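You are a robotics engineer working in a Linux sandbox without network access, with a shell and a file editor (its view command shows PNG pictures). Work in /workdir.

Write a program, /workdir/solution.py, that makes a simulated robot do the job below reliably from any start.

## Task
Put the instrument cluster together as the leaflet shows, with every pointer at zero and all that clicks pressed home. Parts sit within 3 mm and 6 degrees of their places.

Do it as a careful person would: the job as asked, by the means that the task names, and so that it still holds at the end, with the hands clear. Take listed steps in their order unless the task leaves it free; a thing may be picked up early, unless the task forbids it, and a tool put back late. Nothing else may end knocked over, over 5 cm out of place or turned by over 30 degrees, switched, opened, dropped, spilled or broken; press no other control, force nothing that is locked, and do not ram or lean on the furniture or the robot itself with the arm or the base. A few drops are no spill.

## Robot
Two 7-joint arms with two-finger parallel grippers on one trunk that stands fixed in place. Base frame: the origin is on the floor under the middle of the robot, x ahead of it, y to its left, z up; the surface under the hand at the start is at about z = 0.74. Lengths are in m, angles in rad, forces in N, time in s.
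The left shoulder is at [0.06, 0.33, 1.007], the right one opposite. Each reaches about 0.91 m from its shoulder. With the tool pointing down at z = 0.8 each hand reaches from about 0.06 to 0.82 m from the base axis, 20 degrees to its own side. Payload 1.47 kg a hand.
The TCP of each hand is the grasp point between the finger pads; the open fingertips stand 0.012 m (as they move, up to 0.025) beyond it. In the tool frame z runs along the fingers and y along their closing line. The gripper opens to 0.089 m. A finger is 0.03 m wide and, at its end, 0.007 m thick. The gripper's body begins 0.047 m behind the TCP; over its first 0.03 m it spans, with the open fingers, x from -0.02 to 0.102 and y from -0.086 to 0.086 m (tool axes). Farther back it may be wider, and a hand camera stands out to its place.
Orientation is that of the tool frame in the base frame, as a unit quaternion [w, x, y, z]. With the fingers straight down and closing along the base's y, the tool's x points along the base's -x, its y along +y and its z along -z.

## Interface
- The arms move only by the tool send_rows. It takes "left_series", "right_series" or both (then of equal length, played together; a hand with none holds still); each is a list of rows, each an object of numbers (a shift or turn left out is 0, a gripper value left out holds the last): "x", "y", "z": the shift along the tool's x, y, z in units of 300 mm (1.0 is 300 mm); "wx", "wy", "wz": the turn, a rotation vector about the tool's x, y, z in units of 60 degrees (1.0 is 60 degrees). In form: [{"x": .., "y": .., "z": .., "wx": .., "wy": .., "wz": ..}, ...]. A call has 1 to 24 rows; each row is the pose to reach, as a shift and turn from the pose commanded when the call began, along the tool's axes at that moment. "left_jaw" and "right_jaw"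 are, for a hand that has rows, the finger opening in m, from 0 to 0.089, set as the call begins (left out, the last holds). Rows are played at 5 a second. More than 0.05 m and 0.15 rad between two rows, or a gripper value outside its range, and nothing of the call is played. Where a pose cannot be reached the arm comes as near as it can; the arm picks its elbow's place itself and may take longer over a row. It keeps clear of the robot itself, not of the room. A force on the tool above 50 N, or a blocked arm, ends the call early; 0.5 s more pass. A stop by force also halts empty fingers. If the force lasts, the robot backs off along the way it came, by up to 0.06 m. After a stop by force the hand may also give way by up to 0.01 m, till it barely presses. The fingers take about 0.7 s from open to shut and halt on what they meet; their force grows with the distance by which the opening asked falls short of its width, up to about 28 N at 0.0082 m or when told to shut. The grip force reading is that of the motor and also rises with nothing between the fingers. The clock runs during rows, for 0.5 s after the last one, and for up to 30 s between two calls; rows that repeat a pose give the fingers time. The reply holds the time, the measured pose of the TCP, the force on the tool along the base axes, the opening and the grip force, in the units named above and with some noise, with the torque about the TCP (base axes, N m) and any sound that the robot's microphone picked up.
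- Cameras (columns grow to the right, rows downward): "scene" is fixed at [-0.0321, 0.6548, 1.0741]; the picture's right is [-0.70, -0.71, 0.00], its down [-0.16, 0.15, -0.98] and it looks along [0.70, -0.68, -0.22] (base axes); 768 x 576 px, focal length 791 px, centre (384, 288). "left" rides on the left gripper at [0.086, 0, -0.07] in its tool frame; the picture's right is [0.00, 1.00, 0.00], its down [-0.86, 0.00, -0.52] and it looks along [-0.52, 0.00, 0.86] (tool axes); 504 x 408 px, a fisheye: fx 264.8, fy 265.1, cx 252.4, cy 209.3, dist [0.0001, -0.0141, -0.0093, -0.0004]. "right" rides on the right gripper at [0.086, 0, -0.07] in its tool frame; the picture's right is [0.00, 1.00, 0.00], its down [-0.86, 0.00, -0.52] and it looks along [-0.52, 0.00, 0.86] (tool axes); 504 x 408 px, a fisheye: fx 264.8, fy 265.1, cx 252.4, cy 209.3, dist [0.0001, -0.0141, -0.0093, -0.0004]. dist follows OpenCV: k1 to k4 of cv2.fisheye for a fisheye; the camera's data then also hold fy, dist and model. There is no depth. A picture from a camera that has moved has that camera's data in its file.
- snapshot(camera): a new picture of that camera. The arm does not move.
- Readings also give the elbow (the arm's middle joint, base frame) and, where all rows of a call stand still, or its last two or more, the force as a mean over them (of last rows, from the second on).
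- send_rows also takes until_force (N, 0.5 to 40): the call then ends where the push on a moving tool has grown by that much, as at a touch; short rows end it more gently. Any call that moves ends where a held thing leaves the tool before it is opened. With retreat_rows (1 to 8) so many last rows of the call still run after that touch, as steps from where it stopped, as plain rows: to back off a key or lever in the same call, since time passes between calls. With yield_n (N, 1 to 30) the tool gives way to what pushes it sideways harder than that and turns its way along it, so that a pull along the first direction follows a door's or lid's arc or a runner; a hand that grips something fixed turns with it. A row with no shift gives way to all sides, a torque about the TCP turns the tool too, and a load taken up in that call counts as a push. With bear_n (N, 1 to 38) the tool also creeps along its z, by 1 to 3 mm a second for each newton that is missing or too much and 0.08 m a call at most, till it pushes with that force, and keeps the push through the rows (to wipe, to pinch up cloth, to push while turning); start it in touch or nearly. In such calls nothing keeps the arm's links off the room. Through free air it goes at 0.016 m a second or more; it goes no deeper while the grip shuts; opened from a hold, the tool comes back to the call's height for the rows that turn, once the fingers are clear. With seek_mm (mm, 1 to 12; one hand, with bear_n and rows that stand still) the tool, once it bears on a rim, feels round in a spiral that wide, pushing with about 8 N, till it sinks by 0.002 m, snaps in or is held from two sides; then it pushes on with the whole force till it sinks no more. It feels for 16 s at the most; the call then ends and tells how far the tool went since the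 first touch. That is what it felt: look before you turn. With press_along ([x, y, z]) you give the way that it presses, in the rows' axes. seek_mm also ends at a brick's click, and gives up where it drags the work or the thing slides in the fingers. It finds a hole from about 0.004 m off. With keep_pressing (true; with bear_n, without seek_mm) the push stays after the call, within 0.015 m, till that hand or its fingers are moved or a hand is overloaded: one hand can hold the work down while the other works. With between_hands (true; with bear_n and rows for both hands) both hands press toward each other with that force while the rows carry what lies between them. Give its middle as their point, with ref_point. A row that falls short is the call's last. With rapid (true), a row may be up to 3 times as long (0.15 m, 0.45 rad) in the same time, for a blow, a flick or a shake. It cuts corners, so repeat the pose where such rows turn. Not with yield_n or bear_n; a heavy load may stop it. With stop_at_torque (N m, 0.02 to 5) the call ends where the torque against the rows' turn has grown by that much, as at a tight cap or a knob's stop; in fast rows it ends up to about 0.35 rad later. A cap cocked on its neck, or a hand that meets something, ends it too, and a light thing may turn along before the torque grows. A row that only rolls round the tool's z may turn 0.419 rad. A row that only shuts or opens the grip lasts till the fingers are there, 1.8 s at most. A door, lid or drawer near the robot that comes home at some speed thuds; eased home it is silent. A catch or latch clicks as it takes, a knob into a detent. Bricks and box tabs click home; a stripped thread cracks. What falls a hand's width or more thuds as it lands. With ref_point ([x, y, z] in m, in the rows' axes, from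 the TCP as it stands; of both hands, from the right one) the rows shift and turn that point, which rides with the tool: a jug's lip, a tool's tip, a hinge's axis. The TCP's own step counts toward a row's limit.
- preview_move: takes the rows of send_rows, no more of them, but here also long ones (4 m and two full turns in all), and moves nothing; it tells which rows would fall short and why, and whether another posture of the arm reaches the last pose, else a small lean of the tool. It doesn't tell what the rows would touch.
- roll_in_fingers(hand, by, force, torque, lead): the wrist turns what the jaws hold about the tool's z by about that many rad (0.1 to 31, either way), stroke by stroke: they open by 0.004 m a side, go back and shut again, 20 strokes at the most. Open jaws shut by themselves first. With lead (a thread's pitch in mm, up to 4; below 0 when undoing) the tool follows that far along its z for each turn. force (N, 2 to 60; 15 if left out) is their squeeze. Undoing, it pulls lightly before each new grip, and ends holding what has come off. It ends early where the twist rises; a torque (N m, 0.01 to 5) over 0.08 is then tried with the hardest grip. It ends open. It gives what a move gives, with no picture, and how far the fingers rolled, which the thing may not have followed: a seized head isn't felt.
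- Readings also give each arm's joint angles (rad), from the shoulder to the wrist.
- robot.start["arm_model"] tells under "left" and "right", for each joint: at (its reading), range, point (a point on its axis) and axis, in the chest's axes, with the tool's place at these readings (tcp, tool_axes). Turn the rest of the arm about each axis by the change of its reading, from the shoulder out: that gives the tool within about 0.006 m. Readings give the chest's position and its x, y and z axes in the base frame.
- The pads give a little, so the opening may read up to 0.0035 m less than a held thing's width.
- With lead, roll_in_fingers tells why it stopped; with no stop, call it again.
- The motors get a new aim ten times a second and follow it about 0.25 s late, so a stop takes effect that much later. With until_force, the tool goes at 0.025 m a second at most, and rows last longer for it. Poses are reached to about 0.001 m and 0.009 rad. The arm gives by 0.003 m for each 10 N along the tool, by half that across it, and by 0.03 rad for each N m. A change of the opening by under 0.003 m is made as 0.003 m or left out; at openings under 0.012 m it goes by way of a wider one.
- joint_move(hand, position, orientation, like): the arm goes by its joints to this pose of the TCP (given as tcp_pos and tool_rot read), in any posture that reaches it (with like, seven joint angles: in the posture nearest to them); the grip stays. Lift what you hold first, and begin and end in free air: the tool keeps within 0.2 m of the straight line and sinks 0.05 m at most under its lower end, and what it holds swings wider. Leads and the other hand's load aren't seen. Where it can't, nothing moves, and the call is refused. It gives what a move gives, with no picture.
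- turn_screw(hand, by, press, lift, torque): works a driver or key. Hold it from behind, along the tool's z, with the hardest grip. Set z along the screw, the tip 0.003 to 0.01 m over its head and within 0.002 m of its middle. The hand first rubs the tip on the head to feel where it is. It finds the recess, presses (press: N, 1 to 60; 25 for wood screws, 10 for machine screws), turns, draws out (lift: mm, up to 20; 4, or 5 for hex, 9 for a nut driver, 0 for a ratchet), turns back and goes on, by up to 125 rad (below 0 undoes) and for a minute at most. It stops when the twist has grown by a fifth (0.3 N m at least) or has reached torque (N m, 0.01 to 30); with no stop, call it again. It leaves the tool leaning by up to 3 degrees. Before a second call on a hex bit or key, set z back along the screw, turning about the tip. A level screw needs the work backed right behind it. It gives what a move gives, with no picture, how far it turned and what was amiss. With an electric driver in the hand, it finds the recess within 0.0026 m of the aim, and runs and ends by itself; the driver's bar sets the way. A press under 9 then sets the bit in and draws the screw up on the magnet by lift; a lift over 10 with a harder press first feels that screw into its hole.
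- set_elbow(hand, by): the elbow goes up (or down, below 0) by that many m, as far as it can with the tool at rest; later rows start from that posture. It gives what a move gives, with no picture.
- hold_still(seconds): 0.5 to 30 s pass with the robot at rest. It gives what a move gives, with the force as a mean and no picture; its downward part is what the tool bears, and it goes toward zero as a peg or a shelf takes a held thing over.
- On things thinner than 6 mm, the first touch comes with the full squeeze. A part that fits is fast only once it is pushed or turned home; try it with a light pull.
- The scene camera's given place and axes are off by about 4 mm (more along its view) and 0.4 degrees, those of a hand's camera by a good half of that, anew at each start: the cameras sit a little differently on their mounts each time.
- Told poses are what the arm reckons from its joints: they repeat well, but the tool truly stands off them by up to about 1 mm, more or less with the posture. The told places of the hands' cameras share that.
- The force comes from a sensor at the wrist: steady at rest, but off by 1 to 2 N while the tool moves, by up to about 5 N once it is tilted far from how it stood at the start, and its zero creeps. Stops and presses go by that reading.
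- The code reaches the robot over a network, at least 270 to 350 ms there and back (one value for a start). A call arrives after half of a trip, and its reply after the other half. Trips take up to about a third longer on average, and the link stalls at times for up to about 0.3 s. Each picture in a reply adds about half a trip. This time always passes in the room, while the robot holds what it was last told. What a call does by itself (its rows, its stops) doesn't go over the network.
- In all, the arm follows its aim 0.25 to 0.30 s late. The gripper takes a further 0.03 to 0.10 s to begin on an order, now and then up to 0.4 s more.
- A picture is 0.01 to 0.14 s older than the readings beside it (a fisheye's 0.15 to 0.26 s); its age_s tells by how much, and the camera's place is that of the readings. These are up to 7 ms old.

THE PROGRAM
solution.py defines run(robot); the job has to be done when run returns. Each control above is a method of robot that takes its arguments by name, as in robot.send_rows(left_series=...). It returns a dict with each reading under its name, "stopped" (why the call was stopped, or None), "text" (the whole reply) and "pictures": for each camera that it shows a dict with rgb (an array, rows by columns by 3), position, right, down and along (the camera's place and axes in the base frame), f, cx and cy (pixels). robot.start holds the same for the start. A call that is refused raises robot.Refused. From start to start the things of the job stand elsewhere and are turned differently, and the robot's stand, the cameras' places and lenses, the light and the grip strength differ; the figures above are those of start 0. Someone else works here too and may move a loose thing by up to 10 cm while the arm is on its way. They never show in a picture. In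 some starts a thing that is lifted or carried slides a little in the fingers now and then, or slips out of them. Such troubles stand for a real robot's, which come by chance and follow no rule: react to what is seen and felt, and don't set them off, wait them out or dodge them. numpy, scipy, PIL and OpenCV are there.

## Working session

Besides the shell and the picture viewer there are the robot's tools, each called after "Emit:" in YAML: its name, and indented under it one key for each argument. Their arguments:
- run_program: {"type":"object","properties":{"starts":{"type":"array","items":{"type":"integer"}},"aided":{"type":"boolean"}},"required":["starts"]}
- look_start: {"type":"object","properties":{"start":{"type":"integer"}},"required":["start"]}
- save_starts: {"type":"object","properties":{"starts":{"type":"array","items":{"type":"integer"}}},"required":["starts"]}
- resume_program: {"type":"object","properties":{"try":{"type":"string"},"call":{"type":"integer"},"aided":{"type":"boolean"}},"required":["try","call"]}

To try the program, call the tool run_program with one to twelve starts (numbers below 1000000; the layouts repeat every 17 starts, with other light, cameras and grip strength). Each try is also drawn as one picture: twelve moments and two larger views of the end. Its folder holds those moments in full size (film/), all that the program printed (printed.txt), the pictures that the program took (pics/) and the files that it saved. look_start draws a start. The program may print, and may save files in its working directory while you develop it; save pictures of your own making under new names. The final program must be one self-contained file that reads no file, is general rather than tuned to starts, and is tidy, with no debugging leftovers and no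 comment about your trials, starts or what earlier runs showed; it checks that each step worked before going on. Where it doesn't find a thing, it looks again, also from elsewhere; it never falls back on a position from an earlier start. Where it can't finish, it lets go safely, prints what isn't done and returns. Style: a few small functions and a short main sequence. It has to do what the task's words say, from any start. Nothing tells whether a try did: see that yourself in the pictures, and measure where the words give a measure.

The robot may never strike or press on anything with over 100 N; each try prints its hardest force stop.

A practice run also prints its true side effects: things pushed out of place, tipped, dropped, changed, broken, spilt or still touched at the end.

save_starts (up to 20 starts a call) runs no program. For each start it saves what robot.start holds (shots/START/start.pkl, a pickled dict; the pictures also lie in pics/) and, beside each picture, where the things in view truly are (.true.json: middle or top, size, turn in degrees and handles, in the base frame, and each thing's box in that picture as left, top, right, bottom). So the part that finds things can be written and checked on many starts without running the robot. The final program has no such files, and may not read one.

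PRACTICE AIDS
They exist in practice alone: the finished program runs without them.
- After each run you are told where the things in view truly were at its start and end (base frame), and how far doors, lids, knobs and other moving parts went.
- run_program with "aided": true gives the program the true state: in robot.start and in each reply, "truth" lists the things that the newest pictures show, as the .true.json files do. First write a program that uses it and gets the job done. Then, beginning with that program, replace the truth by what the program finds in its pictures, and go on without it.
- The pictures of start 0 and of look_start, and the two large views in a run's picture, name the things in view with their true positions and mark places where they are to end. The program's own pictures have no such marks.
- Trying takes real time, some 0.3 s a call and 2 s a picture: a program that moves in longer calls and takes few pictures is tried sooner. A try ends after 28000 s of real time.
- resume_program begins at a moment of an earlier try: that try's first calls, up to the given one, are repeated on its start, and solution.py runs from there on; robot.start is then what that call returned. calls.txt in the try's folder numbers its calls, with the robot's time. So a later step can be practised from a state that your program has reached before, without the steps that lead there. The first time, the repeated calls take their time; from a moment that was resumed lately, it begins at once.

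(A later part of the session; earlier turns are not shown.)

```bash
cd /workdir && cat src/30_hand.py src/40_bench.py
```

```text
# ---------------------------------------------------------------- arms

CRUISE = 0.875


class Arm:
    """Forward and inverse kinematics from the robot's own arm model."""

    def __init__(self, start, side):
        model = start['arm_model'][side]
        self.chest = pose(start['chest position'], np.array(start['chest axes']).T)
        self.zero, self.limits = np.array(model['at']), np.array(model['range']).T
        self.points, self.axes = np.array(model['point']), unit(np.array(model['axis']))
        self.tool = pose(model['tcp'], Rotation.from_matrix(np.array(model['tool_axes']).T).as_matrix())
        self.shoulder = apply(self.chest, self.points[0])
        self.sense = 1 if side == 'left' else -1

    def forward(self, q):
        """The tool's pose and its Jacobian."""
        T, points, axes = self.chest, [], []
        for point, axis, angle in zip(self.points, self.axes, q - self.zero):
            points.append(apply(T, point))
            axes.append(T[:3, :3] @ axis)
            joint = spin(axis * angle)
            joint[:3, 3] = point - joint[:3, :3] @ point
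            T = T @ joint
        T = T @ self.tool
        return T, np.vstack([np.cross(axes, T[:3, 3] - points).T, np.transpose(axes)])

    def spare(self, T):
        """How much reach is left at this pose, in m."""
        to_shoulder = self.shoulder - apply(T, (0, 0, -0.247))
        along = to_shoulder @ T[:3, 2]
        return 0.648 - np.hypot(along, np.sqrt(max(to_shoulder @ to_shoulder - along ** 2, 0)) - 0.076)

    def posture(self, T):
        """Joint angles for a pose with the elbow up and clear of the joint limits, or None."""
        way = apply(T, (0, 0, -0.247)) - self.shoulder
        azimuth = np.arctan2(way[1], way[0])
        roll = (self.sense * (np.arctan2(-T[1, 0], -T[0, 0]) - azimuth)) % (2 * np.pi) - np.pi
        low, high = self.limits[0] + 0.25, self.limits[1] - 0.25
        for last in (roll, -roll, 0.0):
            q = np.array([-self.sense * azimuth, 0.4, 0.0, 1.9, 0.0, 0.9, np.clip(last, low[6], high[6])])
            for step in range(40):
                now, jacobian = self.forward(q)
                error = np.r_[T[:3, 3] - now[:3, 3], 0.3 * rotvec(T @ inv(now))]
                jacobian[3:] *= 0.3
                wish = np.where((q < low) | (q > high), 0.1, [0, 0, 1e-2, 0, 0, 0, 0]) * (step < 30)
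                goal = np.clip(q * [1, 1, 0, 1, 1, 1, 1], low, high)
                change = np.linalg.solve(jacobian.T @ jacobian + np.diag(wish ** 2 + 2e-4),
                                         jacobian.T @ error + wish ** 2 * (goal - q))
                q = q + change * min(1, 0.4 / (np.abs(change).max() + 1e-9))
            if np.linalg.norm(error) < 1e-3 and (q > low - 0.12).all() and (q < high + 0.12).all():
                return q
        return None

    def strain(self, T):
        """A cost for working near the end of the wrist's roll; it is endless where a pose cannot be taken."""
        q = self.posture(T)
        return np.inf if q is None else 8 * max(0.0, abs(q[6]) - 2.4) + 4 * abs(q[2])


class Hand:
    """One arm with its gripper and camera; load is the part that it holds, and grip the tool's pose on that part."""

    def __init__(self, robot, side):
        self.robot, self.side, self.arm = robot, side, Arm(robot.start, side)
        self.mount, self.white, self.level, self.snaps = CAMERA, None, None, 0
        self.load, self.grip, self.held, self.origin = None, None, 0.0, None
        self.note(robot.start)
        self.aim = self.pose

    def note(self, reply):
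        """Takes over the readings of a reply."""
        w, x, y, z = reply[self.side + '_tool_rot']
        self.pose = pose(reply[self.side + '_tcp_pos'], Rotation.from_quat([x, y, z, w]).as_matrix())
        self.force = np.array(reply[self.side + '_ft_force'])
        self.joints = np.array(reply[self.side + '_joint angles'])
        self.width = reply[self.side + '_grip_width'] / MM
        self.snaps += (reply.get('heard') or '').count('snap')
        if self.load:
            self.load.pose = self.pose @ inv(self.grip)

    def rows(self, path):
        steps = [inv(self.aim) @ T for T in path]
        return [dict(zip(('x', 'y', 'z', 'wx', 'wy', 'wz'),
                         np.r_[step[:3, 3] / 0.3, rotvec(step) / (np.pi / 3)].tolist())) for step in steps]

    def path(self, goals, step):
        path = [self.aim]
        for goal in goals:
            start, (distance, angle) = path[-1], apart(path[-1], goal)
            count = max(1, int(np.ceil(max(distance / step, angle / 8))))
            path += [blend(start, goal, (k + 1) / count) for k in range(count)]
        return path[1:]

    def arrive(self, reply, goal):
        """Keeps track of the commanded pose and the load after a move; tells whether the goal was reached."""
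        self.note(reply)
        self.aim = pose(self.pose[:3, 3], blend(goal, self.pose, 1 if apart(goal, self.pose)[1] > 0.7 else 0.3)[:3, :3])
        if self.load and self.width < self.held - 3:
            name, self.held = self.load.shape.name, self.width
            if self.width < 2:
                self.load = None
            raise Trouble(f'the {name} slipped')
        return not (reply['stopped'] or 'out of reach' in reply['text'])

    def move(self, *goals, jaw=None, step=40.0, rest=1, **options):
        """Goes straight through poses, by step mm a row, and rests at the last for some rows."""
        path = self.path(goals, step) + [goals[-1]] * rest
        if jaw is not None:
            options[self.side + '_jaw'] = float(np.clip(jaw * MM, 0, 0.089))
        for first in range(0, len(path), 24):
            rows = path[first:first + 24]
            reply = self.robot.send_rows(**{self.side + '_series': self.rows(rows)}, **options)
            if not self.arrive(reply, rows[-1]):
                return False
        return True

    def within_reach(self, T):
        """The pose, moved toward the shoulder or away from it as far as is needed."""
        inward, spare = unit((self.arm.shoulder - T[:3, 3]) * (1, 1, 0)), self.arm.spare(T)
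        return pose(inward * 1.1 * (np.clip(spare, 0.012, 0.44) - spare)) @ T

    def raised(self, T, height=CRUISE):
        return self.within_reach(pose((0, 0, max(0.0, height - T[2, 3]))) @ T)

    def swing(self, goal, posture):
        """Goes by the joints, which keeps the elbow up, or else by rows; tells whether the goal was reached."""
        x, y, z, w = Rotation.from_matrix(goal[:3, :3]).as_quat()
        try:
            return self.arrive(self.robot.joint_move(hand=self.side, position=goal[:3, 3].tolist(),
                                                     orientation=[w, x, y, z], like=posture.tolist()), goal)
        except self.robot.Refused:
            note('rows', self.side, 0, self.pose)
            return self.move(*sweep(self.aim, goal, self.arm.sense * (self.joints[6] - posture[6])))

    def go(self, goal, jaw=None):
        """Goes through free air: up, across and down."""
        posture, (distance, angle) = self.arm.posture(goal), apart(self.aim, goal)
        if posture is None:
            raise Trouble('a pose is out of reach')
        if distance < 100 and angle < 25 and np.abs(posture - self.joints).max() < 0.7:
            through = self.move(self.raised(self.aim, goal[2, 3]), self.raised(goal, self.aim[2, 3]), goal, jaw=jaw)
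        else:
            if jaw is not None or self.aim[2, 3] < CRUISE - 2 * MM:
                self.move(self.raised(self.aim), jaw=jaw, rest=0)
            through = self.swing(self.raised(goal), posture) and self.move(goal, step=25)
        if not through:
            raise Trouble('the arm did not get through')

    def lower(self, goal, start, end=0.0, force=2.0):
        """Comes from start mm before a pose to end mm beyond it, or to a touch; returns how far beyond it got.

        A load goes straight down, and empty fingers along themselves. Two stops on the way take up the joints' play.
        """
        way = np.array([0, 0, -1.0]) if self.load else goal[:3, 2]
        for z, step in ((-start - 3, 5), (-start, 3), (end, 2)):
            if not self.move(shift(*way * z) @ goal, step=step, until_force=force if z == end else 4):
                break
        return (self.pose - goal)[:3, 3] @ way / MM

    def press(self, force):
        """Pushes down, and a little toward the shoulder, since the arm gives way outward."""
        way = 0.4 * unit((self.arm.shoulder - self.aim[:3, 3]) * (1, 1, 0)) - (0, 0, 1)
        start, height = self.aim, self.pose[2, 3]
        self.move(pose(way * (force + 3) * MM) @ start, step=1.7, rest=0, until_force=force)
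        self.move(pose((0, 0, self.pose[2, 3] - height)) @ start, step=5)

    def take(self, part, grip, width, tolerance=0.12):
        """Shuts the fingers on a part and tells whether they hold it; they centre it, but leave it as deep as it was."""
        x, _, z = (inv(part.pose @ grip) @ self.pose)[:3, 3] / MM
        opening = self.width
        self.move(self.aim, jaw=0)
        if abs(self.width - width) > tolerance * width + 1:
            self.move(self.aim, jaw=opening)
            return False
        self.load, self.grip, self.held, self.origin = part, grip @ shift(x, 0, z), self.width, part.pose
        return True

    def release(self, back, wider=5.0):
        self.load = None
        self.move(self.aim, jaw=self.width + wider)
        self.move(self.within_reach(self.aim @ shift(z=-back)), step=15)

    def look(self):
        reply = self.robot.snapshot(camera=self.side)
        self.snaps += (reply.get('heard') or '').count('snap')
        return View(reply['pictures'][self.side], self)

    def measure_load(self, view, spread):
        """Corrects the grip from a picture; the spread is given along the tool's axes."""
        fit = locate if self.load.shape.big else match_around
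        T, share = fit([view], self.load.shape, view.tool @ inv(self.grip), along_axes(spread, inv(self.grip)))
        note('in hand', self.load.shape.name, share, inv(view.tool) @ T @ self.grip)
        self.load.pose, self.grip = T, inv(T) @ view.tool

    def lookout(self, x, y, z):
        """A pose from which the camera at this point looks down, the gripper being on the robot's side of it."""
        return self.within_reach(hand_at((x, y, z), 180, -20) @ shift(-86, 0, 70))


# ---------------------------------------------------------------- the bench

Plan = namedtuple('Plan', 'hand grip width opening cost slack', defaults=[0.0])
KIT = {CIRCUIT: 1, DIAL: 1, HOOD: 1, LENS: 1, LAMP: 4, LONG: 2, SHORT: 2, BUTTON: 1, DISPLAY: 1}


class Bench:
    """The two hands and what is known of the things before them."""

    def __init__(self, robot):
        self.left, self.right = self.hands = Hand(robot, 'left'), Hand(robot, 'right')
        self.fixed, self.loose, self.views, self.level = [], [], [], 0.748
        self.phantoms, self.snags, self.laid = [], [], []

    def things(self, *but):
        return [part for part in self.fixed + self.loose if part not in but]

    def fitted(self, shape):
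        return [part for part in self.fixed if part.shape is shape]

    def fix(self, part):
        self.loose.remove(part)
        self.fixed.append(part)

    def other(self, hand):
        return self.right if hand is self.left else self.left

    def use(self, hand):
        """Parks the other hand at its side."""
        other = self.other(hand)
        if other.arm.sense * other.aim[1, 3] < 0.44 or other.aim[2, 3] < CRUISE - MM:
            other.go(other.lookout(0.45, 0.5 * other.arm.sense, 1.04))
        return hand

    def clear(self, T):
        """The tool pose, pushed back from the leaflet as far as is needed."""
        for leaflet in self.fitted(LEAFLET):
            x, y, _ = apply(inv(leaflet.pose) @ T, gripper_shape(60).hull).T
            T = pose(-leaflet.pose[:3, 1] * (y[np.abs(x) < 0.25] + 0.015).max(initial=0)) @ T
        return T

    def drop(self, points, things):
        """The points moved up or down to the surface of the table or of the things on it."""
        centre = points.reshape(-1, 3).mean(0)
        reach, eye = np.linalg.norm((points - centre)[..., :2], axis=-1).max(), np.array([*centre[:2], 50.0])
        heights, rays = np.full(points.shape[:-1], self.level - 8 * MM), unit(points - eye)
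        for part in things:
            if np.linalg.norm((part.middle - centre)[:2]) < reach + part.shape.radius:
                depth = part.shape.cast(apply(inv(part.pose), eye), rays @ part.pose[:3, :3])[0]
                heights = np.maximum(heights, eye[2] + depth * rays[..., 2])
        return np.concatenate([points[..., :2], heights[..., None]], -1)

    def candidates(self, view, shape, others, area):
        """Score and rough pose of what looks like a shape, on the kit board and table or in an area (centre, mm)."""
        eye = view.camera[:3, 3]
        centre, reach = area or ([*(eye + 0.2 * view.camera[:3, 2])[:2], self.level], 400 if shape.big else 240)
        for score, T, point in sightings(view, shape, centre[2], centre, reach, others):
            if not (area or shape.big):
                under = (T[:3, 3] if tilt(T) < 30 else point) + grid(*[np.array([-2.0, 0, 2])] * 2)
                rise = np.median(self.drop(under, self.fitted(BOARD))[..., 2]) - self.level
                T = pose((point - eye) / (point - eye)[2] * rise) @ T
            if T[0, 3] > 0.24:
                yield score * min(1.0, 0.8 + 0.05 * view.closeness(point)), Part(shape, T)

    def search(self, views, shape, but=None, area=None):
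        """The parts of this shape that the pictures show and that are not known yet, best first."""
        others, tried, found, parts = self.things(but), [], [], []
        known = [part for part in others if not (part.shape.big or shape.big)]
        for score, rough in sorted((item for view in views for item in self.candidates(view, shape, others, area)),
                                   key=lambda item: -item[0]):
            if len(tried) < 16 and not any(rough.same(part) for part in tried):
                tried.append(rough)
                nearest = sorted(views, key=lambda view: -view.closeness(rough.middle, others))[:3]
                T, quality = settle(nearest, shape, rough.pose, others)
                doubt = sum(part.shape is shape and rough.overlaps(part, 0.5) for part in self.phantoms)
                found.append((np.sqrt(score * quality) - 0.05 * doubt, Part(shape, T)))
        for merit, part in sorted(found, key=lambda item: -item[0]):
            if merit > 0.44 and not any(part.overlaps(other, 0.8) for other in parts + known):
                note('found', shape.name, merit, part.pose)
                parts.append(part)
        return parts

    def survey(self, thorough):
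        """Looks over the bench and lists the loose parts anew; if thorough, from more places and on the plates too."""
        x, y, _ = self.fitted(HOUSING)[0].middle
        places = {self.right: [(0.45, -0.4), (0.68, -0.4)],
                  self.left: [(x + i, y + j) for i, j in ((-0.03, 0.36), (0.1, 0.36), (0.23, 0.36), (0.2, 0.11), (-0.03, 0.11))]}
        if thorough:
            places[self.right] += [(x + 0.2, y - 0.12), (x + 0.03, y - 0.05), (x - 0.08, y - 0.12)]
            places[self.left] += [(x + 0.04, y + 0.02), (x - 0.1, y + 0.25), (x + 0.05, y + 0.5)]
        self.views, self.loose, self.laid = [], self.laid, []
        for hand, points in places.items():
            self.use(hand)
            for point in points:
                hand.go(hand.lookout(*point, 0.99 if hand is self.left else 1.04), jaw=89)
                self.views.append(hand.look())
        self.take_stock(thorough)

    def take_stock(self, thorough):
        if not self.fitted(LEAFLET):
            self.find_leaflet()
        for shape, count in KIT.items():
            plates = [(part.pose[:3, 3], 150) for part in self.things() if part.shape in (CIRCUIT, DIAL, LENS)]
            for area in [None] + plates * thorough:
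                missing = count - sum(part.shape is shape for part in self.things())
                self.loose += self.search(self.views, shape, area=area)[:missing] if missing else []

    def find_leaflet(self):
        """Finds the foot of the leaflet, and along it the stretch where there is paper."""
        housing, steps = self.fitted(HOUSING)[0].pose, np.arange(-450, 450, 5.0)
        feet = [(score, T) for view in self.views
                for score, T, _ in sightings(view, FOOT, self.level, apply(housing, (0, 0.3, 0)), 400)
                if (inv(housing) @ T)[1, 3] > 0.22 and abs(heading(inv(housing) @ T)) < 45]
        if feet:
            T = max(feet, key=lambda foot: foot[0])[1] @ turn(x=-35)
            margin = apply(T @ shift(z=14), grid(steps, np.zeros(1)))
            paper = sum(view.seen(WHITE, margin) - view.seen(MINT, margin) for view in self.views)[0]
            self.fixed.append(Part(LEAFLET, T @ shift(steps[np.convolve(paper, np.ones(85), 'same').argmax()])))
            note('found', 'leaflet', 0, self.fixed[-1].pose)

    def look_around(self, hand, tool):
        """Two pictures of the place where a tool pose works."""
        views = []
        for side in (-40, 40):
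            self.use(hand).go(hand.raised(self.clear(shift(z=72) @ tool @ shift(-70, side)), 0.85), jaw=60)
            views.append(hand.look())
        return views

    def overlook(self, hand, T):
        """Two pictures of a big part from above."""
        return self.look_around(hand, T @ hand_at((0, 0, 0.03), 270 - 180 * (T[0, 1] < 0)))

    def inspect(self, views, part):
        """Measures a loose part anew, and finds it again if it has been moved; a small one is set on what bears it."""
        shape, others = part.shape, self.things(part)
        T, quality = settle(views, shape, part.pose, others, sure=True)
        note('inspect', shape.name, quality, T)
        if quality < (0.42 if shape is LENS else 0.52):
            for found in self.search(views, shape, part)[:1]:
                T, quality = settle(views, shape, found.pose, others, sure=True)
                if quality > 0.3:
                    break
            else:
                self.phantoms.append(part)
                raise Trouble(f'the {shape.name} is no longer there')
        part.pose = T
        if not shape.big and np.abs(T[2, :3]).max() > 0.99:
            ground = self.drop(T[:3, 3] + grid(*[np.arange(-4, 5, 2.0)] * 2), others)[..., 2] - self.level
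            heights = [views[0].hand.level + rest[2, 3] for rest in shape.rests if abs(rest[2, 2] - T[2, 2]) < 0.5]
            gap = min(np.add.outer(ground, heights).ravel() - T[2, 3], key=abs)
            if abs(gap) < 4 * MM:
                part.pose = settle(views, shape, pose((0, 0, gap)) @ T, others)[0]

    def best(self, part, plans, place=None):
        """The plan that is in reach at the part and at its place, keeps the gripper clear and costs least, or None."""
        steps = np.arange(-140, 140, 1.5)
        points = self.drop(apply(part.pose, plans[0].grip[:3, 3]) + grid(steps, steps), self.things(part))
        points = points[points[..., 2] > apply(part.pose, part.shape.hull)[:, 2].min() + 3 * MM]
        chosen, least = None, np.inf
        for plan in sorted(plans, key=lambda plan: plan.cost):
            goals = [T @ plan.grip for T in (part.pose, place) if T is not None]
            if plan.cost + 1.25 < least and all(plan.hand.arm.spare(shift(z=z) @ goal) > 0.008
                                                for goal in goals for z in (0, 25)):
                gap = gripper_shape(plan.opening).gap(apply(inv(goals[0]), points))
                cost = plan.cost + 10 / np.clip(gap, 0.1, 8)
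                cost += 100 * sum(np.less(apart(goals[0], snag), (6, 12)).all() for snag in self.snags)
                for goal in goals:
                    if gap > 1 and cost < least:
                        cost += plan.hand.arm.strain(goal)
                if gap > 1 and cost < least:
                    chosen, least = plan, cost
        note('plan', chosen and chosen.hand.side, least, part.pose @ (chosen or plans[0]).grip)
        return chosen

    def room(self, part, size=(65, 65)):
        """The middles of bare, flat patches of this size (mm along x and y), those just left of the housing first."""
        wish = self.fitted(HOUSING)[0].middle + (-0.03, 0.17, 0)
        steps, patch = np.arange(-500, 500, 5.0), np.ones((size[1] // 5, size[0] // 5))
        points = self.drop(self.fitted(BOARD)[0].middle + grid(steps, steps), self.things(part))
        bare = np.max([view.seen(BLUE, points) + view.seen(MINT, points) for view in self.views], 0) > 0.3
        points = points[sum(cv2.erode((bare & (np.abs(points[..., 2] - height) < MM)).astype(np.uint8), patch)
                            for height in (self.level, self.level - 8 * MM)) > 0]
        return points[np.argsort(np.linalg.norm(points - wish, axis=1))][:700:7]
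```

```bash
cd /workdir && cat src/50_handling.py src/55_lens.py
```

```text
# ---------------------------------------------------------------- handling parts

ROUGH = 50
SLIDE = (3, 1, 2, 1, 3, 1)


def grips(hands, width, frame, depth, yaws, leans=(0,), offsets=(0,), cost=0.0, play=7.0):
    """Plans for pinching a part at the origin of a level frame on it; a leaning finger holds it near its low corner."""
    return [Plan(hand, frame @ pinch(width, depth, yaw, offset, lean), width, width + play,
                 cost + 2 * rank + 0.3 * abs(lean) + 0.1 * abs(offset))
            for rank, hand in enumerate(hands) for yaw in yaws for lean in leans
            for offset in (offsets if lean == 0 else [np.sign(lean) * 10])]


def pick(bench, part, plans_for, place=None):
    """Looks at a part from near by, takes it by the best of the plans and lifts it; returns the hand and the plan."""
    plan, unseen = bench.best(part, plans_for(bench, part), place), np.eye(4)
    for attempt in range(8):
        hand = (plan or plans_for(bench, part)[0]).hand
        above = part.pose @ plan.grip if plan else hand_at(part.middle + (0, 0, 0.025), 180)
        bench.inspect(bench.look_around(hand, above), part)
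        plan = bench.best(part, plans_for(bench, part), place)
        if attempt < 2 and (plan is None or plan.cost > ROUGH + 15) and not part.shape.big and shift_dial(bench, part):
            continue
        if plan is None:
            raise Trouble(f'the {part.shape.name} cannot be reached')
        if plan.hand is not hand:
            continue
        hand.go(hand.within_reach(part.pose @ plan.grip @ shift(z=-28)), jaw=plan.opening)
        if not still_there(bench, hand.look(), part) and apart(part.pose, unseen)[0] > 3:
            unseen = part.pose
            continue
        goal = part.pose @ plan.grip
        if hand.lower(goal, 14, force=4) > -2:
            if plan.slack:
                nestle(hand, part, plan)
            if hand.take(part, plan.grip, plan.width, 0.12 if plan.cost < ROUGH else 0.4):
                hand.move(hand.within_reach(shift(z=20) @ hand.aim), step=8, rest=0)
                return hand, plan
        note('snag', part.shape.name, hand.width, inv(goal) @ hand.pose)
        bench.snags.append(goal)
        hand.move(hand.within_reach(hand.aim @ shift(z=-40)), step=15)
    raise Trouble(f'the {part.shape.name} could not be taken')


def nestle(hand, part, plan):
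    """Pushes the edges of the nearly shut fingers against a lamp's body, so that they hold all of its plug."""
    hand.move(hand.aim, jaw=plan.width + 2)
    hand.move(hand.aim @ shift(plan.slack + 1.2), step=1, until_force=2)
    part.pose = part.pose @ plan.grip @ shift((inv(part.pose @ plan.grip) @ hand.pose)[0, 3] / MM - plan.slack) @ inv(plan.grip)


def still_there(bench, view, part):
    """Checks a part's pose in a last picture and corrects it a little."""
    spread = along_axes((1, 1, 0.2, FIXED, FIXED, 2), part.pose)
    T, quality = match([view], part.shape, part.pose, spread, bench.things(part))
    note('still', part.shape.name, quality, inv(part.pose) @ T)
    if quality > 0.42 and apart(T, part.pose)[0] < 3:
        part.pose = T
        return True
    return False


def lay(hand, place):
    """Lays the load down at a pose, by touch."""
    hand.go(hand.within_reach(shift(z=40) @ place @ hand.grip))
    hand.move(shift(z=20) @ place @ hand.grip, shift(z=-10) @ place @ hand.grip, step=3, until_force=2)
    hand.release(50, 8)


def set_down(bench, hand, plans_for=None):
    """Lays a small load on a free spot, where the first of some plans will work, and a big one where it came from."""
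    part, origin = hand.load, hand.origin
    if part.shape is DISPLAY and abs(origin[2, 2]) > 0.7:
        # It is tipped far enough to fall on its side.
        axis = hand.grip[:3, 1] * np.array([1, 0, 0])
        origin = origin @ turn(*90 * axis)
        hand.grip = pose(part.shape.middle) @ turn(*-35 * axis) @ pose(-part.shape.middle) @ hand.grip
    for spot in [] if part.shape.big else bench.room(part):
        for direction in (0, -45, 45, -90, 90):
            T = turn(z=direction - np.degrees(np.arctan2(origin[1, 2], origin[0, 2]))) @ origin
            T = part.pose = pose(spot - [*apply(T, part.shape.middle)[:2], apply(T, part.shape.hull)[:, 2].min()]) @ T
            if hand.arm.spare(T @ hand.grip) > 0.015 and hand.arm.strain(T @ hand.grip) < 2:
                if plans_for is None or bench.best(part, plans_for(bench, part)[:1]):
                    return lay(hand, T)
    lay(hand, origin)


def lying_frame(part):
    """A level frame on a part that lies on its side, with the part's top toward -y."""
    return turn(z=180 * (part.pose[2, 1] < 0)) @ turn(x=-90)


def lamp_grips(bench, part):
    """A lying lamp is taken by its plug, ready for the other hand; where that fails, anyhow, to lay it elsewhere."""
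    if part.upright:
        return [plan for play in (7, 3.5) for plan in
                grips(bench.hands, 11.5, shift(z=6), 4, range(0, 360, 15), (0, -10, -20), cost=14 - 2 * play, play=play)]
    flat = lying_frame(part)
    plans = [plan._replace(slack=2.1) for plan in grips([bench.left], 6.5, flat, 4.0, [90], offsets=[17.3], play=9)]
    corners = np.array([(s * r, y) for r, y in ((3.25, 9), (5.7, 4.5), (5.7, -4.5), (2.5, -9.3)) for s in (-1, 1)])
    square = heading(bench.fitted(HOUSING)[0].pose) - heading(part.pose @ flat)
    for yaw in [0, 90, 180, 270, *(square + np.arange(0, 360, 10))]:
        x, y = (corners @ turn(z=yaw)[:2, :2]).T
        first, last = y < y.min() + 0.3, y > y.max() - 0.3
        askew = abs(x[first].mean() - x[last].mean())
        centre = turn(z=yaw) @ shift((x[first].mean() + x[last].mean()) / 2, (y.min() + y.max()) / 2)
        margin = 12 - askew / 2 - 2 * (askew < 0.1)
        plans += grips(bench.hands, np.ptp(y), shift(z=4.5) @ flat @ centre, 4.3, [0], (0, -15, 15, -25, 25, -35, 35),
                       (0, -margin, margin), ROUGH + np.ptp(y) / 2 + 25 * askew / np.ptp(y))
    return plans


def display_grips(bench, part):
    """A lying display is taken by the lower part of its ends, ready for the other hand."""
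    if part.upright:
        return display_top_grips(bench.hands, part)
    if tilt(part.pose) > 135:
        return grips(bench.hands, 34, shift(z=6) @ turn(x=180), 4.5, (90, 270), offsets=[-10], cost=ROUGH)
    flat, leans = lying_frame(part), (0, -15, 15, -25, 25)
    return (grips([bench.left], 34, flat, 5.5, [90], offsets=[9.5])
            + grips(bench.hands, 34, shift(z=7.5) @ flat, 2, (90, 270), leans, (0, -10, 10), ROUGH)
            + grips(bench.hands, 19.5, shift(z=5.25) @ flat, 3, (0, 180), leans, (0, -12, 12), ROUGH + 4))


def display_top_grips(hands, part):
    """The fingers stand a little to the rear, clear of the housing's wall."""
    return grips(hands, 34, shift(0, 5, 12), 4.5, (90, 270))


def hand_over(bench, part):
    """Passes a part from the left hand, which holds its foot, to the right one, which takes it from above."""
    left, right = bench.hands
    meeting = bench.fitted(HOUSING)[0].middle * (1, 1, 0) + (0.03, 0.165, bench.level + 0.1)
    left.go(hand_at(meeting, 90, -60) @ pose(-inv(left.grip)[:3, 3]))
    plans = display_top_grips([right], part) if part.shape is DISPLAY else grips([right], 11.5, shift(z=6), 4, (90, 270))
    plan, views = min(plans, key=lambda plan: (part.pose @ plan.grip)[1, 0]), []
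    for side in (-35, 35):
        right.go(part.pose @ plan.grip @ shift(0, side, -42), jaw=plan.opening)
        views.append(right.look())
    spread, holder = (2, 2, 2, *[3 if part.shape is DISPLAY else FIXED] * 3), Part(gripper_shape(left.width), left.pose)
    T, quality = max((match_around(views, part.shape, part.pose @ flip, spread, [holder])
                      for flip in part.shape.flips[:2]), key=lambda fit: fit[1])
    note('hand-over', part.shape.name, quality, inv(part.pose) @ T)
    if quality < 0.48:
        right.move(right.aim @ shift(z=-40))
        raise Trouble(f'the {part.shape.name} has turned in the fingers')
    plan = min(plans, key=lambda plan: (T @ plan.grip)[1, 0])
    part.pose = T
    right.move(T @ plan.grip @ shift(z=-24))
    if right.lower(T @ plan.grip, 8, force=3) < -3 or not right.take(part, plan.grip, plan.width):
        right.move(T @ plan.grip @ shift(z=-50))
        raise Trouble('the hands did not meet')
    right.origin = pose((*meeting[:2], bench.level + 4.5 * MM)) @ turn(z=heading(T))
    left.release(60, 9)
    return bench.use(right)


def take_upright(bench, shape, plans_for, place):
    """Takes a lamp or the display so that it hangs upright in a hand."""
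    find(bench, shape)
    parts = [part for part in bench.loose if part.shape is shape]
    part = next((part for part in parts if bench.best(part, plans_for(bench, part))), parts[0])
    for _ in range(4):
        hand, plan = pick(bench, part, plans_for, place if part.upright else None)
        if part.upright:
            return hand
        if plan.cost < ROUGH:
            return hand_over(bench, part)
        set_down(bench, hand, plans_for)
    raise Trouble(f'the {shape.name} could not be stood up')


def sound(hand, home, rim, view, aside=3.5):
    """A touch aside mm beside the hole, rim mm over the load's place, tells how deep it is in the fingers.

    The picture leaves that open: it only tells the line of sight on which the load lies.
    """
    error = hand.lower(home @ shift(z=rim) @ hand.grip @ shift(y=aside), 3, 4, 1.5)
    sight = apply(inv(view.camera) @ view.tool @ inv(hand.grip), hand.load.shape.middle) @ hand.mount[:3, :3].T
    note('touch', hand.load.shape.name, error, hand.pose)
    if error < -4.8:
        raise Trouble(f'something is in the way of the {hand.load.shape.name}')
    hand.grip = hand.grip @ shift(*(sight / sight[2] * error))


def feel_in(hand, home, rim, inside, play=0.4):
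    """Lowers the load from rim mm over its place till it is less than inside mm over it.

    Where it stands up earlier, the likeliest spot that is left is tried next; play is the room that it has, in mm.
    """
    snaps, spots = hand.snaps, grid(*[np.arange(-3, 3.01, 0.1)] * 2)
    chance = (1 + (spots ** 2).sum(2) / MM ** 2) ** -3
    for _ in range(24):
        spot = spots.reshape(-1, 3)[cv2.GaussianBlur(chance, (0, 0), 7.5 * play).argmax()]
        rim = -hand.lower(home @ pose(spot) @ hand.grip, rim + 1.5, 3)
        tried = (inv(home) @ hand.load.pose)[:3, 3] * (1, 1, 0)
        note('over', '', rim, inv(home) @ hand.load.pose)
        if rim < -1.5 and hand.snaps == snaps and not hand.load.shape.big:
            break
        if rim < inside or hand.snaps > snaps:
            return
        chance *= 1 - 0.85 * np.exp(-((spots - tried) ** 2).sum(2) / (1.25 * play * MM) ** 2)
        if hand.load.shape.big:
            hand.measure_load(hand.look(), SLIDE)
    raise Trouble(f'the {hand.load.shape.name} did not go in')


def touch(hand, top, opening=0):
    """Feels with the fingertips for a surface at this tool pose; returns how much higher it is (mm)."""
    hand.go(top @ shift(z=-16), jaw=opening)
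    height = -hand.lower(top, 9, 5)
    note('top', '', height, top)
    return height


def press_home(hand, snaps):
    """Presses from a touch, harder if need be, until so many clicks have been heard in all; tells whether they were."""
    for force in (22, 32):
        if hand.snaps < snaps:
            hand.press(force)
    hand.release(40, 16 - hand.width)
    return hand.snaps >= snaps


def click_home(bench, hand, part, top, opening):
    """Presses a small part that stands loose on its place till it clicks, by a hand that can stand upright over it."""
    yaw = heading(inv(part.pose) @ hand.aim @ DOWN)
    plan = bench.best(part, [Plan(presser, tips_on((0, 0, top * MM), yaw + more, opening), 0, opening, cost + more / 30)
                             for presser, cost in ((hand, 0), (bench.other(hand), 20)) for more in range(0, 360, 90)])
    if plan is None:
        raise Trouble(f'the {part.shape.name} cannot be pressed')
    if plan.hand is not hand:
        hand = bench.use(plan.hand)
        part.pose = locate(bench.look_around(hand, part.pose @ plan.grip), part.shape, part.pose, FLAT)[0]
    snaps = hand.snaps + 1
    if not (-3.5 < touch(hand, part.pose @ plan.grip, opening) < 3.5 and press_home(hand, snaps)):
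        raise Trouble(f'the {part.shape.name} did not click')
    return hand


def tips_on(point, yaw, opening=0):
    """An upright tool pose with the fingertips on a point."""
    return hand_at(point, yaw) @ shift(z=-tip_length(opening))


def remeasure(bench, views, part, hidden_by=()):
    """Measures a part of the cluster as the hand that is to work on it sees it."""
    others = [other for other in bench.fixed if other is not part and other.shape not in (BOARD, LENS)] + [*hidden_by]
    T, share = locate(views, AS_FITTED.get(part.shape, part.shape), part.pose, (2, 2, 1, FIXED, FIXED, 1), WIDE, others)
    note('remeasure', part.shape.name, share, inv(part.pose) @ T)
    if share < 0.25:
        raise Trouble(f'the {part.shape.name} is not where it was')
    part.pose = T
    return T


def find(bench, shape):
    """A loose part of this shape; looks again and from elsewhere, and at last under the dial plate."""
    for stage in range(4):
        parts = [part for part in bench.loose if part.shape is shape]
        if parts:
            return parts[0]
        if stage == 2:
            shift_dial(bench)
        if stage < 3:
            bench.survey(thorough=stage > 0)
    raise Trouble(f'no {shape.name} is to be seen')


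def dial_grips(bench, part):
    block, leans = shift(0, 36, 6), (0, -10, 10, -20, 20)
    return (grips(bench.hands, 28, block, 4, (90, 270), leans, (0, -5, 5), play=12)
            + grips(bench.hands, 14, block, 3, (0, 180), leans, cost=5, play=10))


def shift_dial(bench, hemmed=None):
    """Moves the loose dial plate to a free place, off a part that it hems in or may hide; tells whether it did."""
    for dial in [part for part in bench.loose if part.shape is DIAL]:
        def near(T):
            return DIAL.gap(apply(inv(T), [(hemmed or dial).middle])) < 30
        places = [pose(spot) @ turn(z=yaw + more) @ DIAL.rests[0] for yaw, size in ((90, (115, 265)), (0, (265, 115)))
                  for spot in bench.room(dial, size)[::4] for more in (0, 180)] if near(dial.pose) else []
        for place in places:
            if not near(place) and bench.best(dial, dial_grips(bench, dial), place):
                lay(pick(bench, dial, dial_grips, place)[0], place)
                return True
    return False


# ---------------------------------------------------------------- the lens

CORNERS = (shift(-134, -58), shift(134, 58))
DIAGONAL = unit(np.array([134.0, 58, 0]))


class Cradle:
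    """The lens is wider than the fingers open: each hand cradles one of two opposite corners between its fingers."""

    def __init__(self, bench, places):
        self.hands, tips = bench.hands, tip_length(24)
        left = [turn(z=45) @ shift(12, 0, -depth) @ turn(y=-lean) @ DOWN @ turn(z=180) @ shift(-15, 0, 0.9 - tips)
                for lean, depth in ((20, 5), (26, 4.5), (31, 3))]
        right = [turn(z=225) @ shift(12) @ turn(y=lean) @ DOWN @ shift(15, 0, 8 - tips) for lean in (0, 9, 18)]
        self.holds = []
        for hand, corner, holds in zip(self.hands, CORNERS, (left, right)):
            easy = [hold for hold in holds if min(hand.arm.spare(T @ corner @ hold) for T in places) > 0.02]
            self.holds.append(easy[0] if easy else holds[-1])

    def around(self, lens, x, y):
        """The tool poses that stand this far (mm) outside the corners of a lens."""
        return [lens @ corner @ shift(sign * x, sign * y) @ hold
                for corner, sign, hold in zip(CORNERS, (-1, 1), self.holds)]

    def move(self, stations, step, **options):
        """Moves both hands together through pairs of poses; tells whether they got there."""
        path = [[hand.aim for hand in self.hands]]
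        for goals in stations:
            starts = path[-1]
            count = int(max(apart(start, goal)[0] for start, goal in zip(starts, goals)) / step) + 1
            path += [[blend(start, goal, (k + 1) / count) for start, goal in zip(starts, goals)] for k in range(count)]
        path = path[1:] + path[-1:]
        for first in range(0, len(path), 24):
            paths = list(zip(*path[first:first + 24]))
            reply = self.hands[0].robot.send_rows(**{hand.side + '_series': hand.rows(rows)
                                                     for hand, rows in zip(self.hands, paths)}, **options)
            if not all([hand.arrive(reply, rows[-1]) for hand, rows in zip(self.hands, paths)]):
                return False
        return True

    def held(self):
        """The pose of the lens between the hands, and how far they stand outside its corners (mm)."""
        return between(*(hand.pose @ inv(hold) for hand, hold in zip(self.hands, self.holds)))

    def squeeze(self):
        return (self.hands[1].force - self.hands[0].force) @ self.held()[0][:3, :3] @ DIAGONAL / 2

    def feel_height(self, lens):
        """Stretched out so far, the left hand feels for the kit board beside the lens to make sure of its height."""
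        left, beside = self.hands[0], self.around(lens @ shift(25, -32), 0, 0)[0]
        clearance = apply(beside, gripper_shape(24).hull)[:, 2].min() - (lens[2, 3] - 20 * MM)
        error = touch(left, pose((0, 0, -clearance)) @ beside, 24) * -beside[2, 2]
        left.move(left.aim @ shift(z=-45))
        if abs(error) < 6:
            self.holds[0] = shift(z=error) @ self.holds[0]

    def take(self, lens):
        """Lays the fingers against the long sides first, which turns the lens a little, and then against its ends."""
        turned = lens @ turn(z=-1.8)
        if not self.move([self.around(lens, 7, 7)], 5, until_force=4):
            raise Trouble('the fingers met something at the lens')
        self.move([self.around(turned, 5, 0)], 1.5, until_force=4)
        self.move([self.around(turned, -5, 0)], 0.7, until_force=2)
        for _ in range(2):
            self.carry(self.held()[0], 1)

    def carry(self, goal, step, **options):
        """Carries the lens in short stretches, and keeps the squeeze at about 5 N."""
        for stretches in range(int(apart(self.held()[0], goal)[0] / 60) + 1, 0, -1):
            (lens, gap), squeeze = self.held(), self.squeeze()
            note('carry', '%.1f' % gap, squeeze, lens)
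            if abs(gap) > 3.5:
                raise Trouble('the lens is not between the hands')
            gap += np.clip((squeeze - 5) / 3, -1, 1)
            self.move([self.around(blend(lens, goal, 1 / stretches), *gap * DIAGONAL[:2])], step, **options)

    def shake(self, lens, radius):
        """Pushes the lens, which lies loose on the hood, round in a circle so that it drops over the hood's edge."""
        circle = [lens @ shift(radius * np.cos(a), radius * np.sin(a)) for a in np.radians(range(0, 541, 45))]
        self.move([self.around(lens, 7, 7)], 4, until_force=6)
        self.move([self.around(T, 1.5, 1.5) for T in (lens, *circle, lens)], 1.7, until_force=8)

    def leave(self):
        lens = self.held()[0]
        self.move([self.around(lens, 8, 8), self.around(lens, 8, 8), self.around(shift(z=55) @ lens, 8, 8)], 6)

    def come(self, lens):
        for hand, goal in zip(self.hands[::-1], self.around(shift(z=30) @ lens, 7, 7)[::-1]):
            hand.go(goal, jaw=24)


def between(a, b):
    """The pose of a lens with its cradled corners at two poses, and how far these lie outside them (mm)."""
    way = (b - a)[:3, 3]
    yaw = np.degrees(np.arctan2(way[1], way[0]) - np.arctan2(DIAGONAL[1], DIAGONAL[0]))
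    return pose((a + b)[:3, 3] / 2) @ turn(z=yaw), np.linalg.norm(way) / 2 / MM - np.hypot(134, 58)


def lens_place(bench):
    """Where the lens belongs, each hand measuring the hood for its own corner."""
    hood, corners = bench.fitted(HOOD)[0], []
    for hand, corner in zip(bench.hands, CORNERS):
        views = bench.overlook(hand, hood.pose @ shift(-50 * hand.arm.sense))
        corners.append(remeasure(bench, views, hood) @ shift(z=2) @ corner)
    return between(*corners)[0]


def lay_lens(bench):
    lens, home = find(bench, LENS), lens_place(bench)
    bench.inspect(bench.overlook(bench.right, lens.pose @ shift(40)), lens)
    cradle = Cradle(bench, [lens.pose, home])
    cradle.feel_height(lens.pose)
    cradle.come(lens.pose)
    cradle.take(lens.pose)
    start = cradle.held()[0]
    for goal, step in ((shift(z=15) @ start, 3), (pose((0, 0, (home - start)[2, 3] + 25 * MM)) @ start, 8),
                       (home @ shift(z=25), 12), (home @ shift(z=18), 3), (home @ shift(z=14), 2)):
        cradle.carry(goal, step)
    if cradle.squeeze() < 1.5:
        raise Trouble('the lens slipped')
    cradle.carry(home @ shift(z=-1), 1.5, until_force=2)
    note('lens', 'down', 0, inv(home) @ cradle.held()[0])
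    if (cradle.held()[0] - home)[2, 3] > 4.5 * MM:
        cradle.shake(home @ shift(z=8), 4)
    cradle.leave()
    lens.pose = home
    bench.fix(lens)


def click_lens(bench):
    """Presses the lens home once it is felt to have dropped onto its catches."""
    lens, right = bench.fitted(LENS)[0].pose, bench.right
    for radius in (4.5, 6, 7):
        height = touch(bench.use(right), lens @ tips_on((0, 0, 0), 270))
        if height < -3:
            raise Trouble('the lens is not on the hood')
        if height < 4.3:
            break
        right.move(right.aim @ shift(z=-40))
        cradle = Cradle(bench, [lens])
        cradle.come(lens @ shift(z=8))
        cradle.shake(lens @ shift(z=8), radius)
        cradle.leave()
    else:
        raise Trouble('the lens does not drop over the hood')
    snaps = right.snaps + 2
    for x in (-100, 100, None):
        if press_home(right, snaps):
            return
        if x is not None:
            touch(right, lens @ tips_on((x * MM, 0, 0), 270))
    raise Trouble('the lens did not click twice')
```

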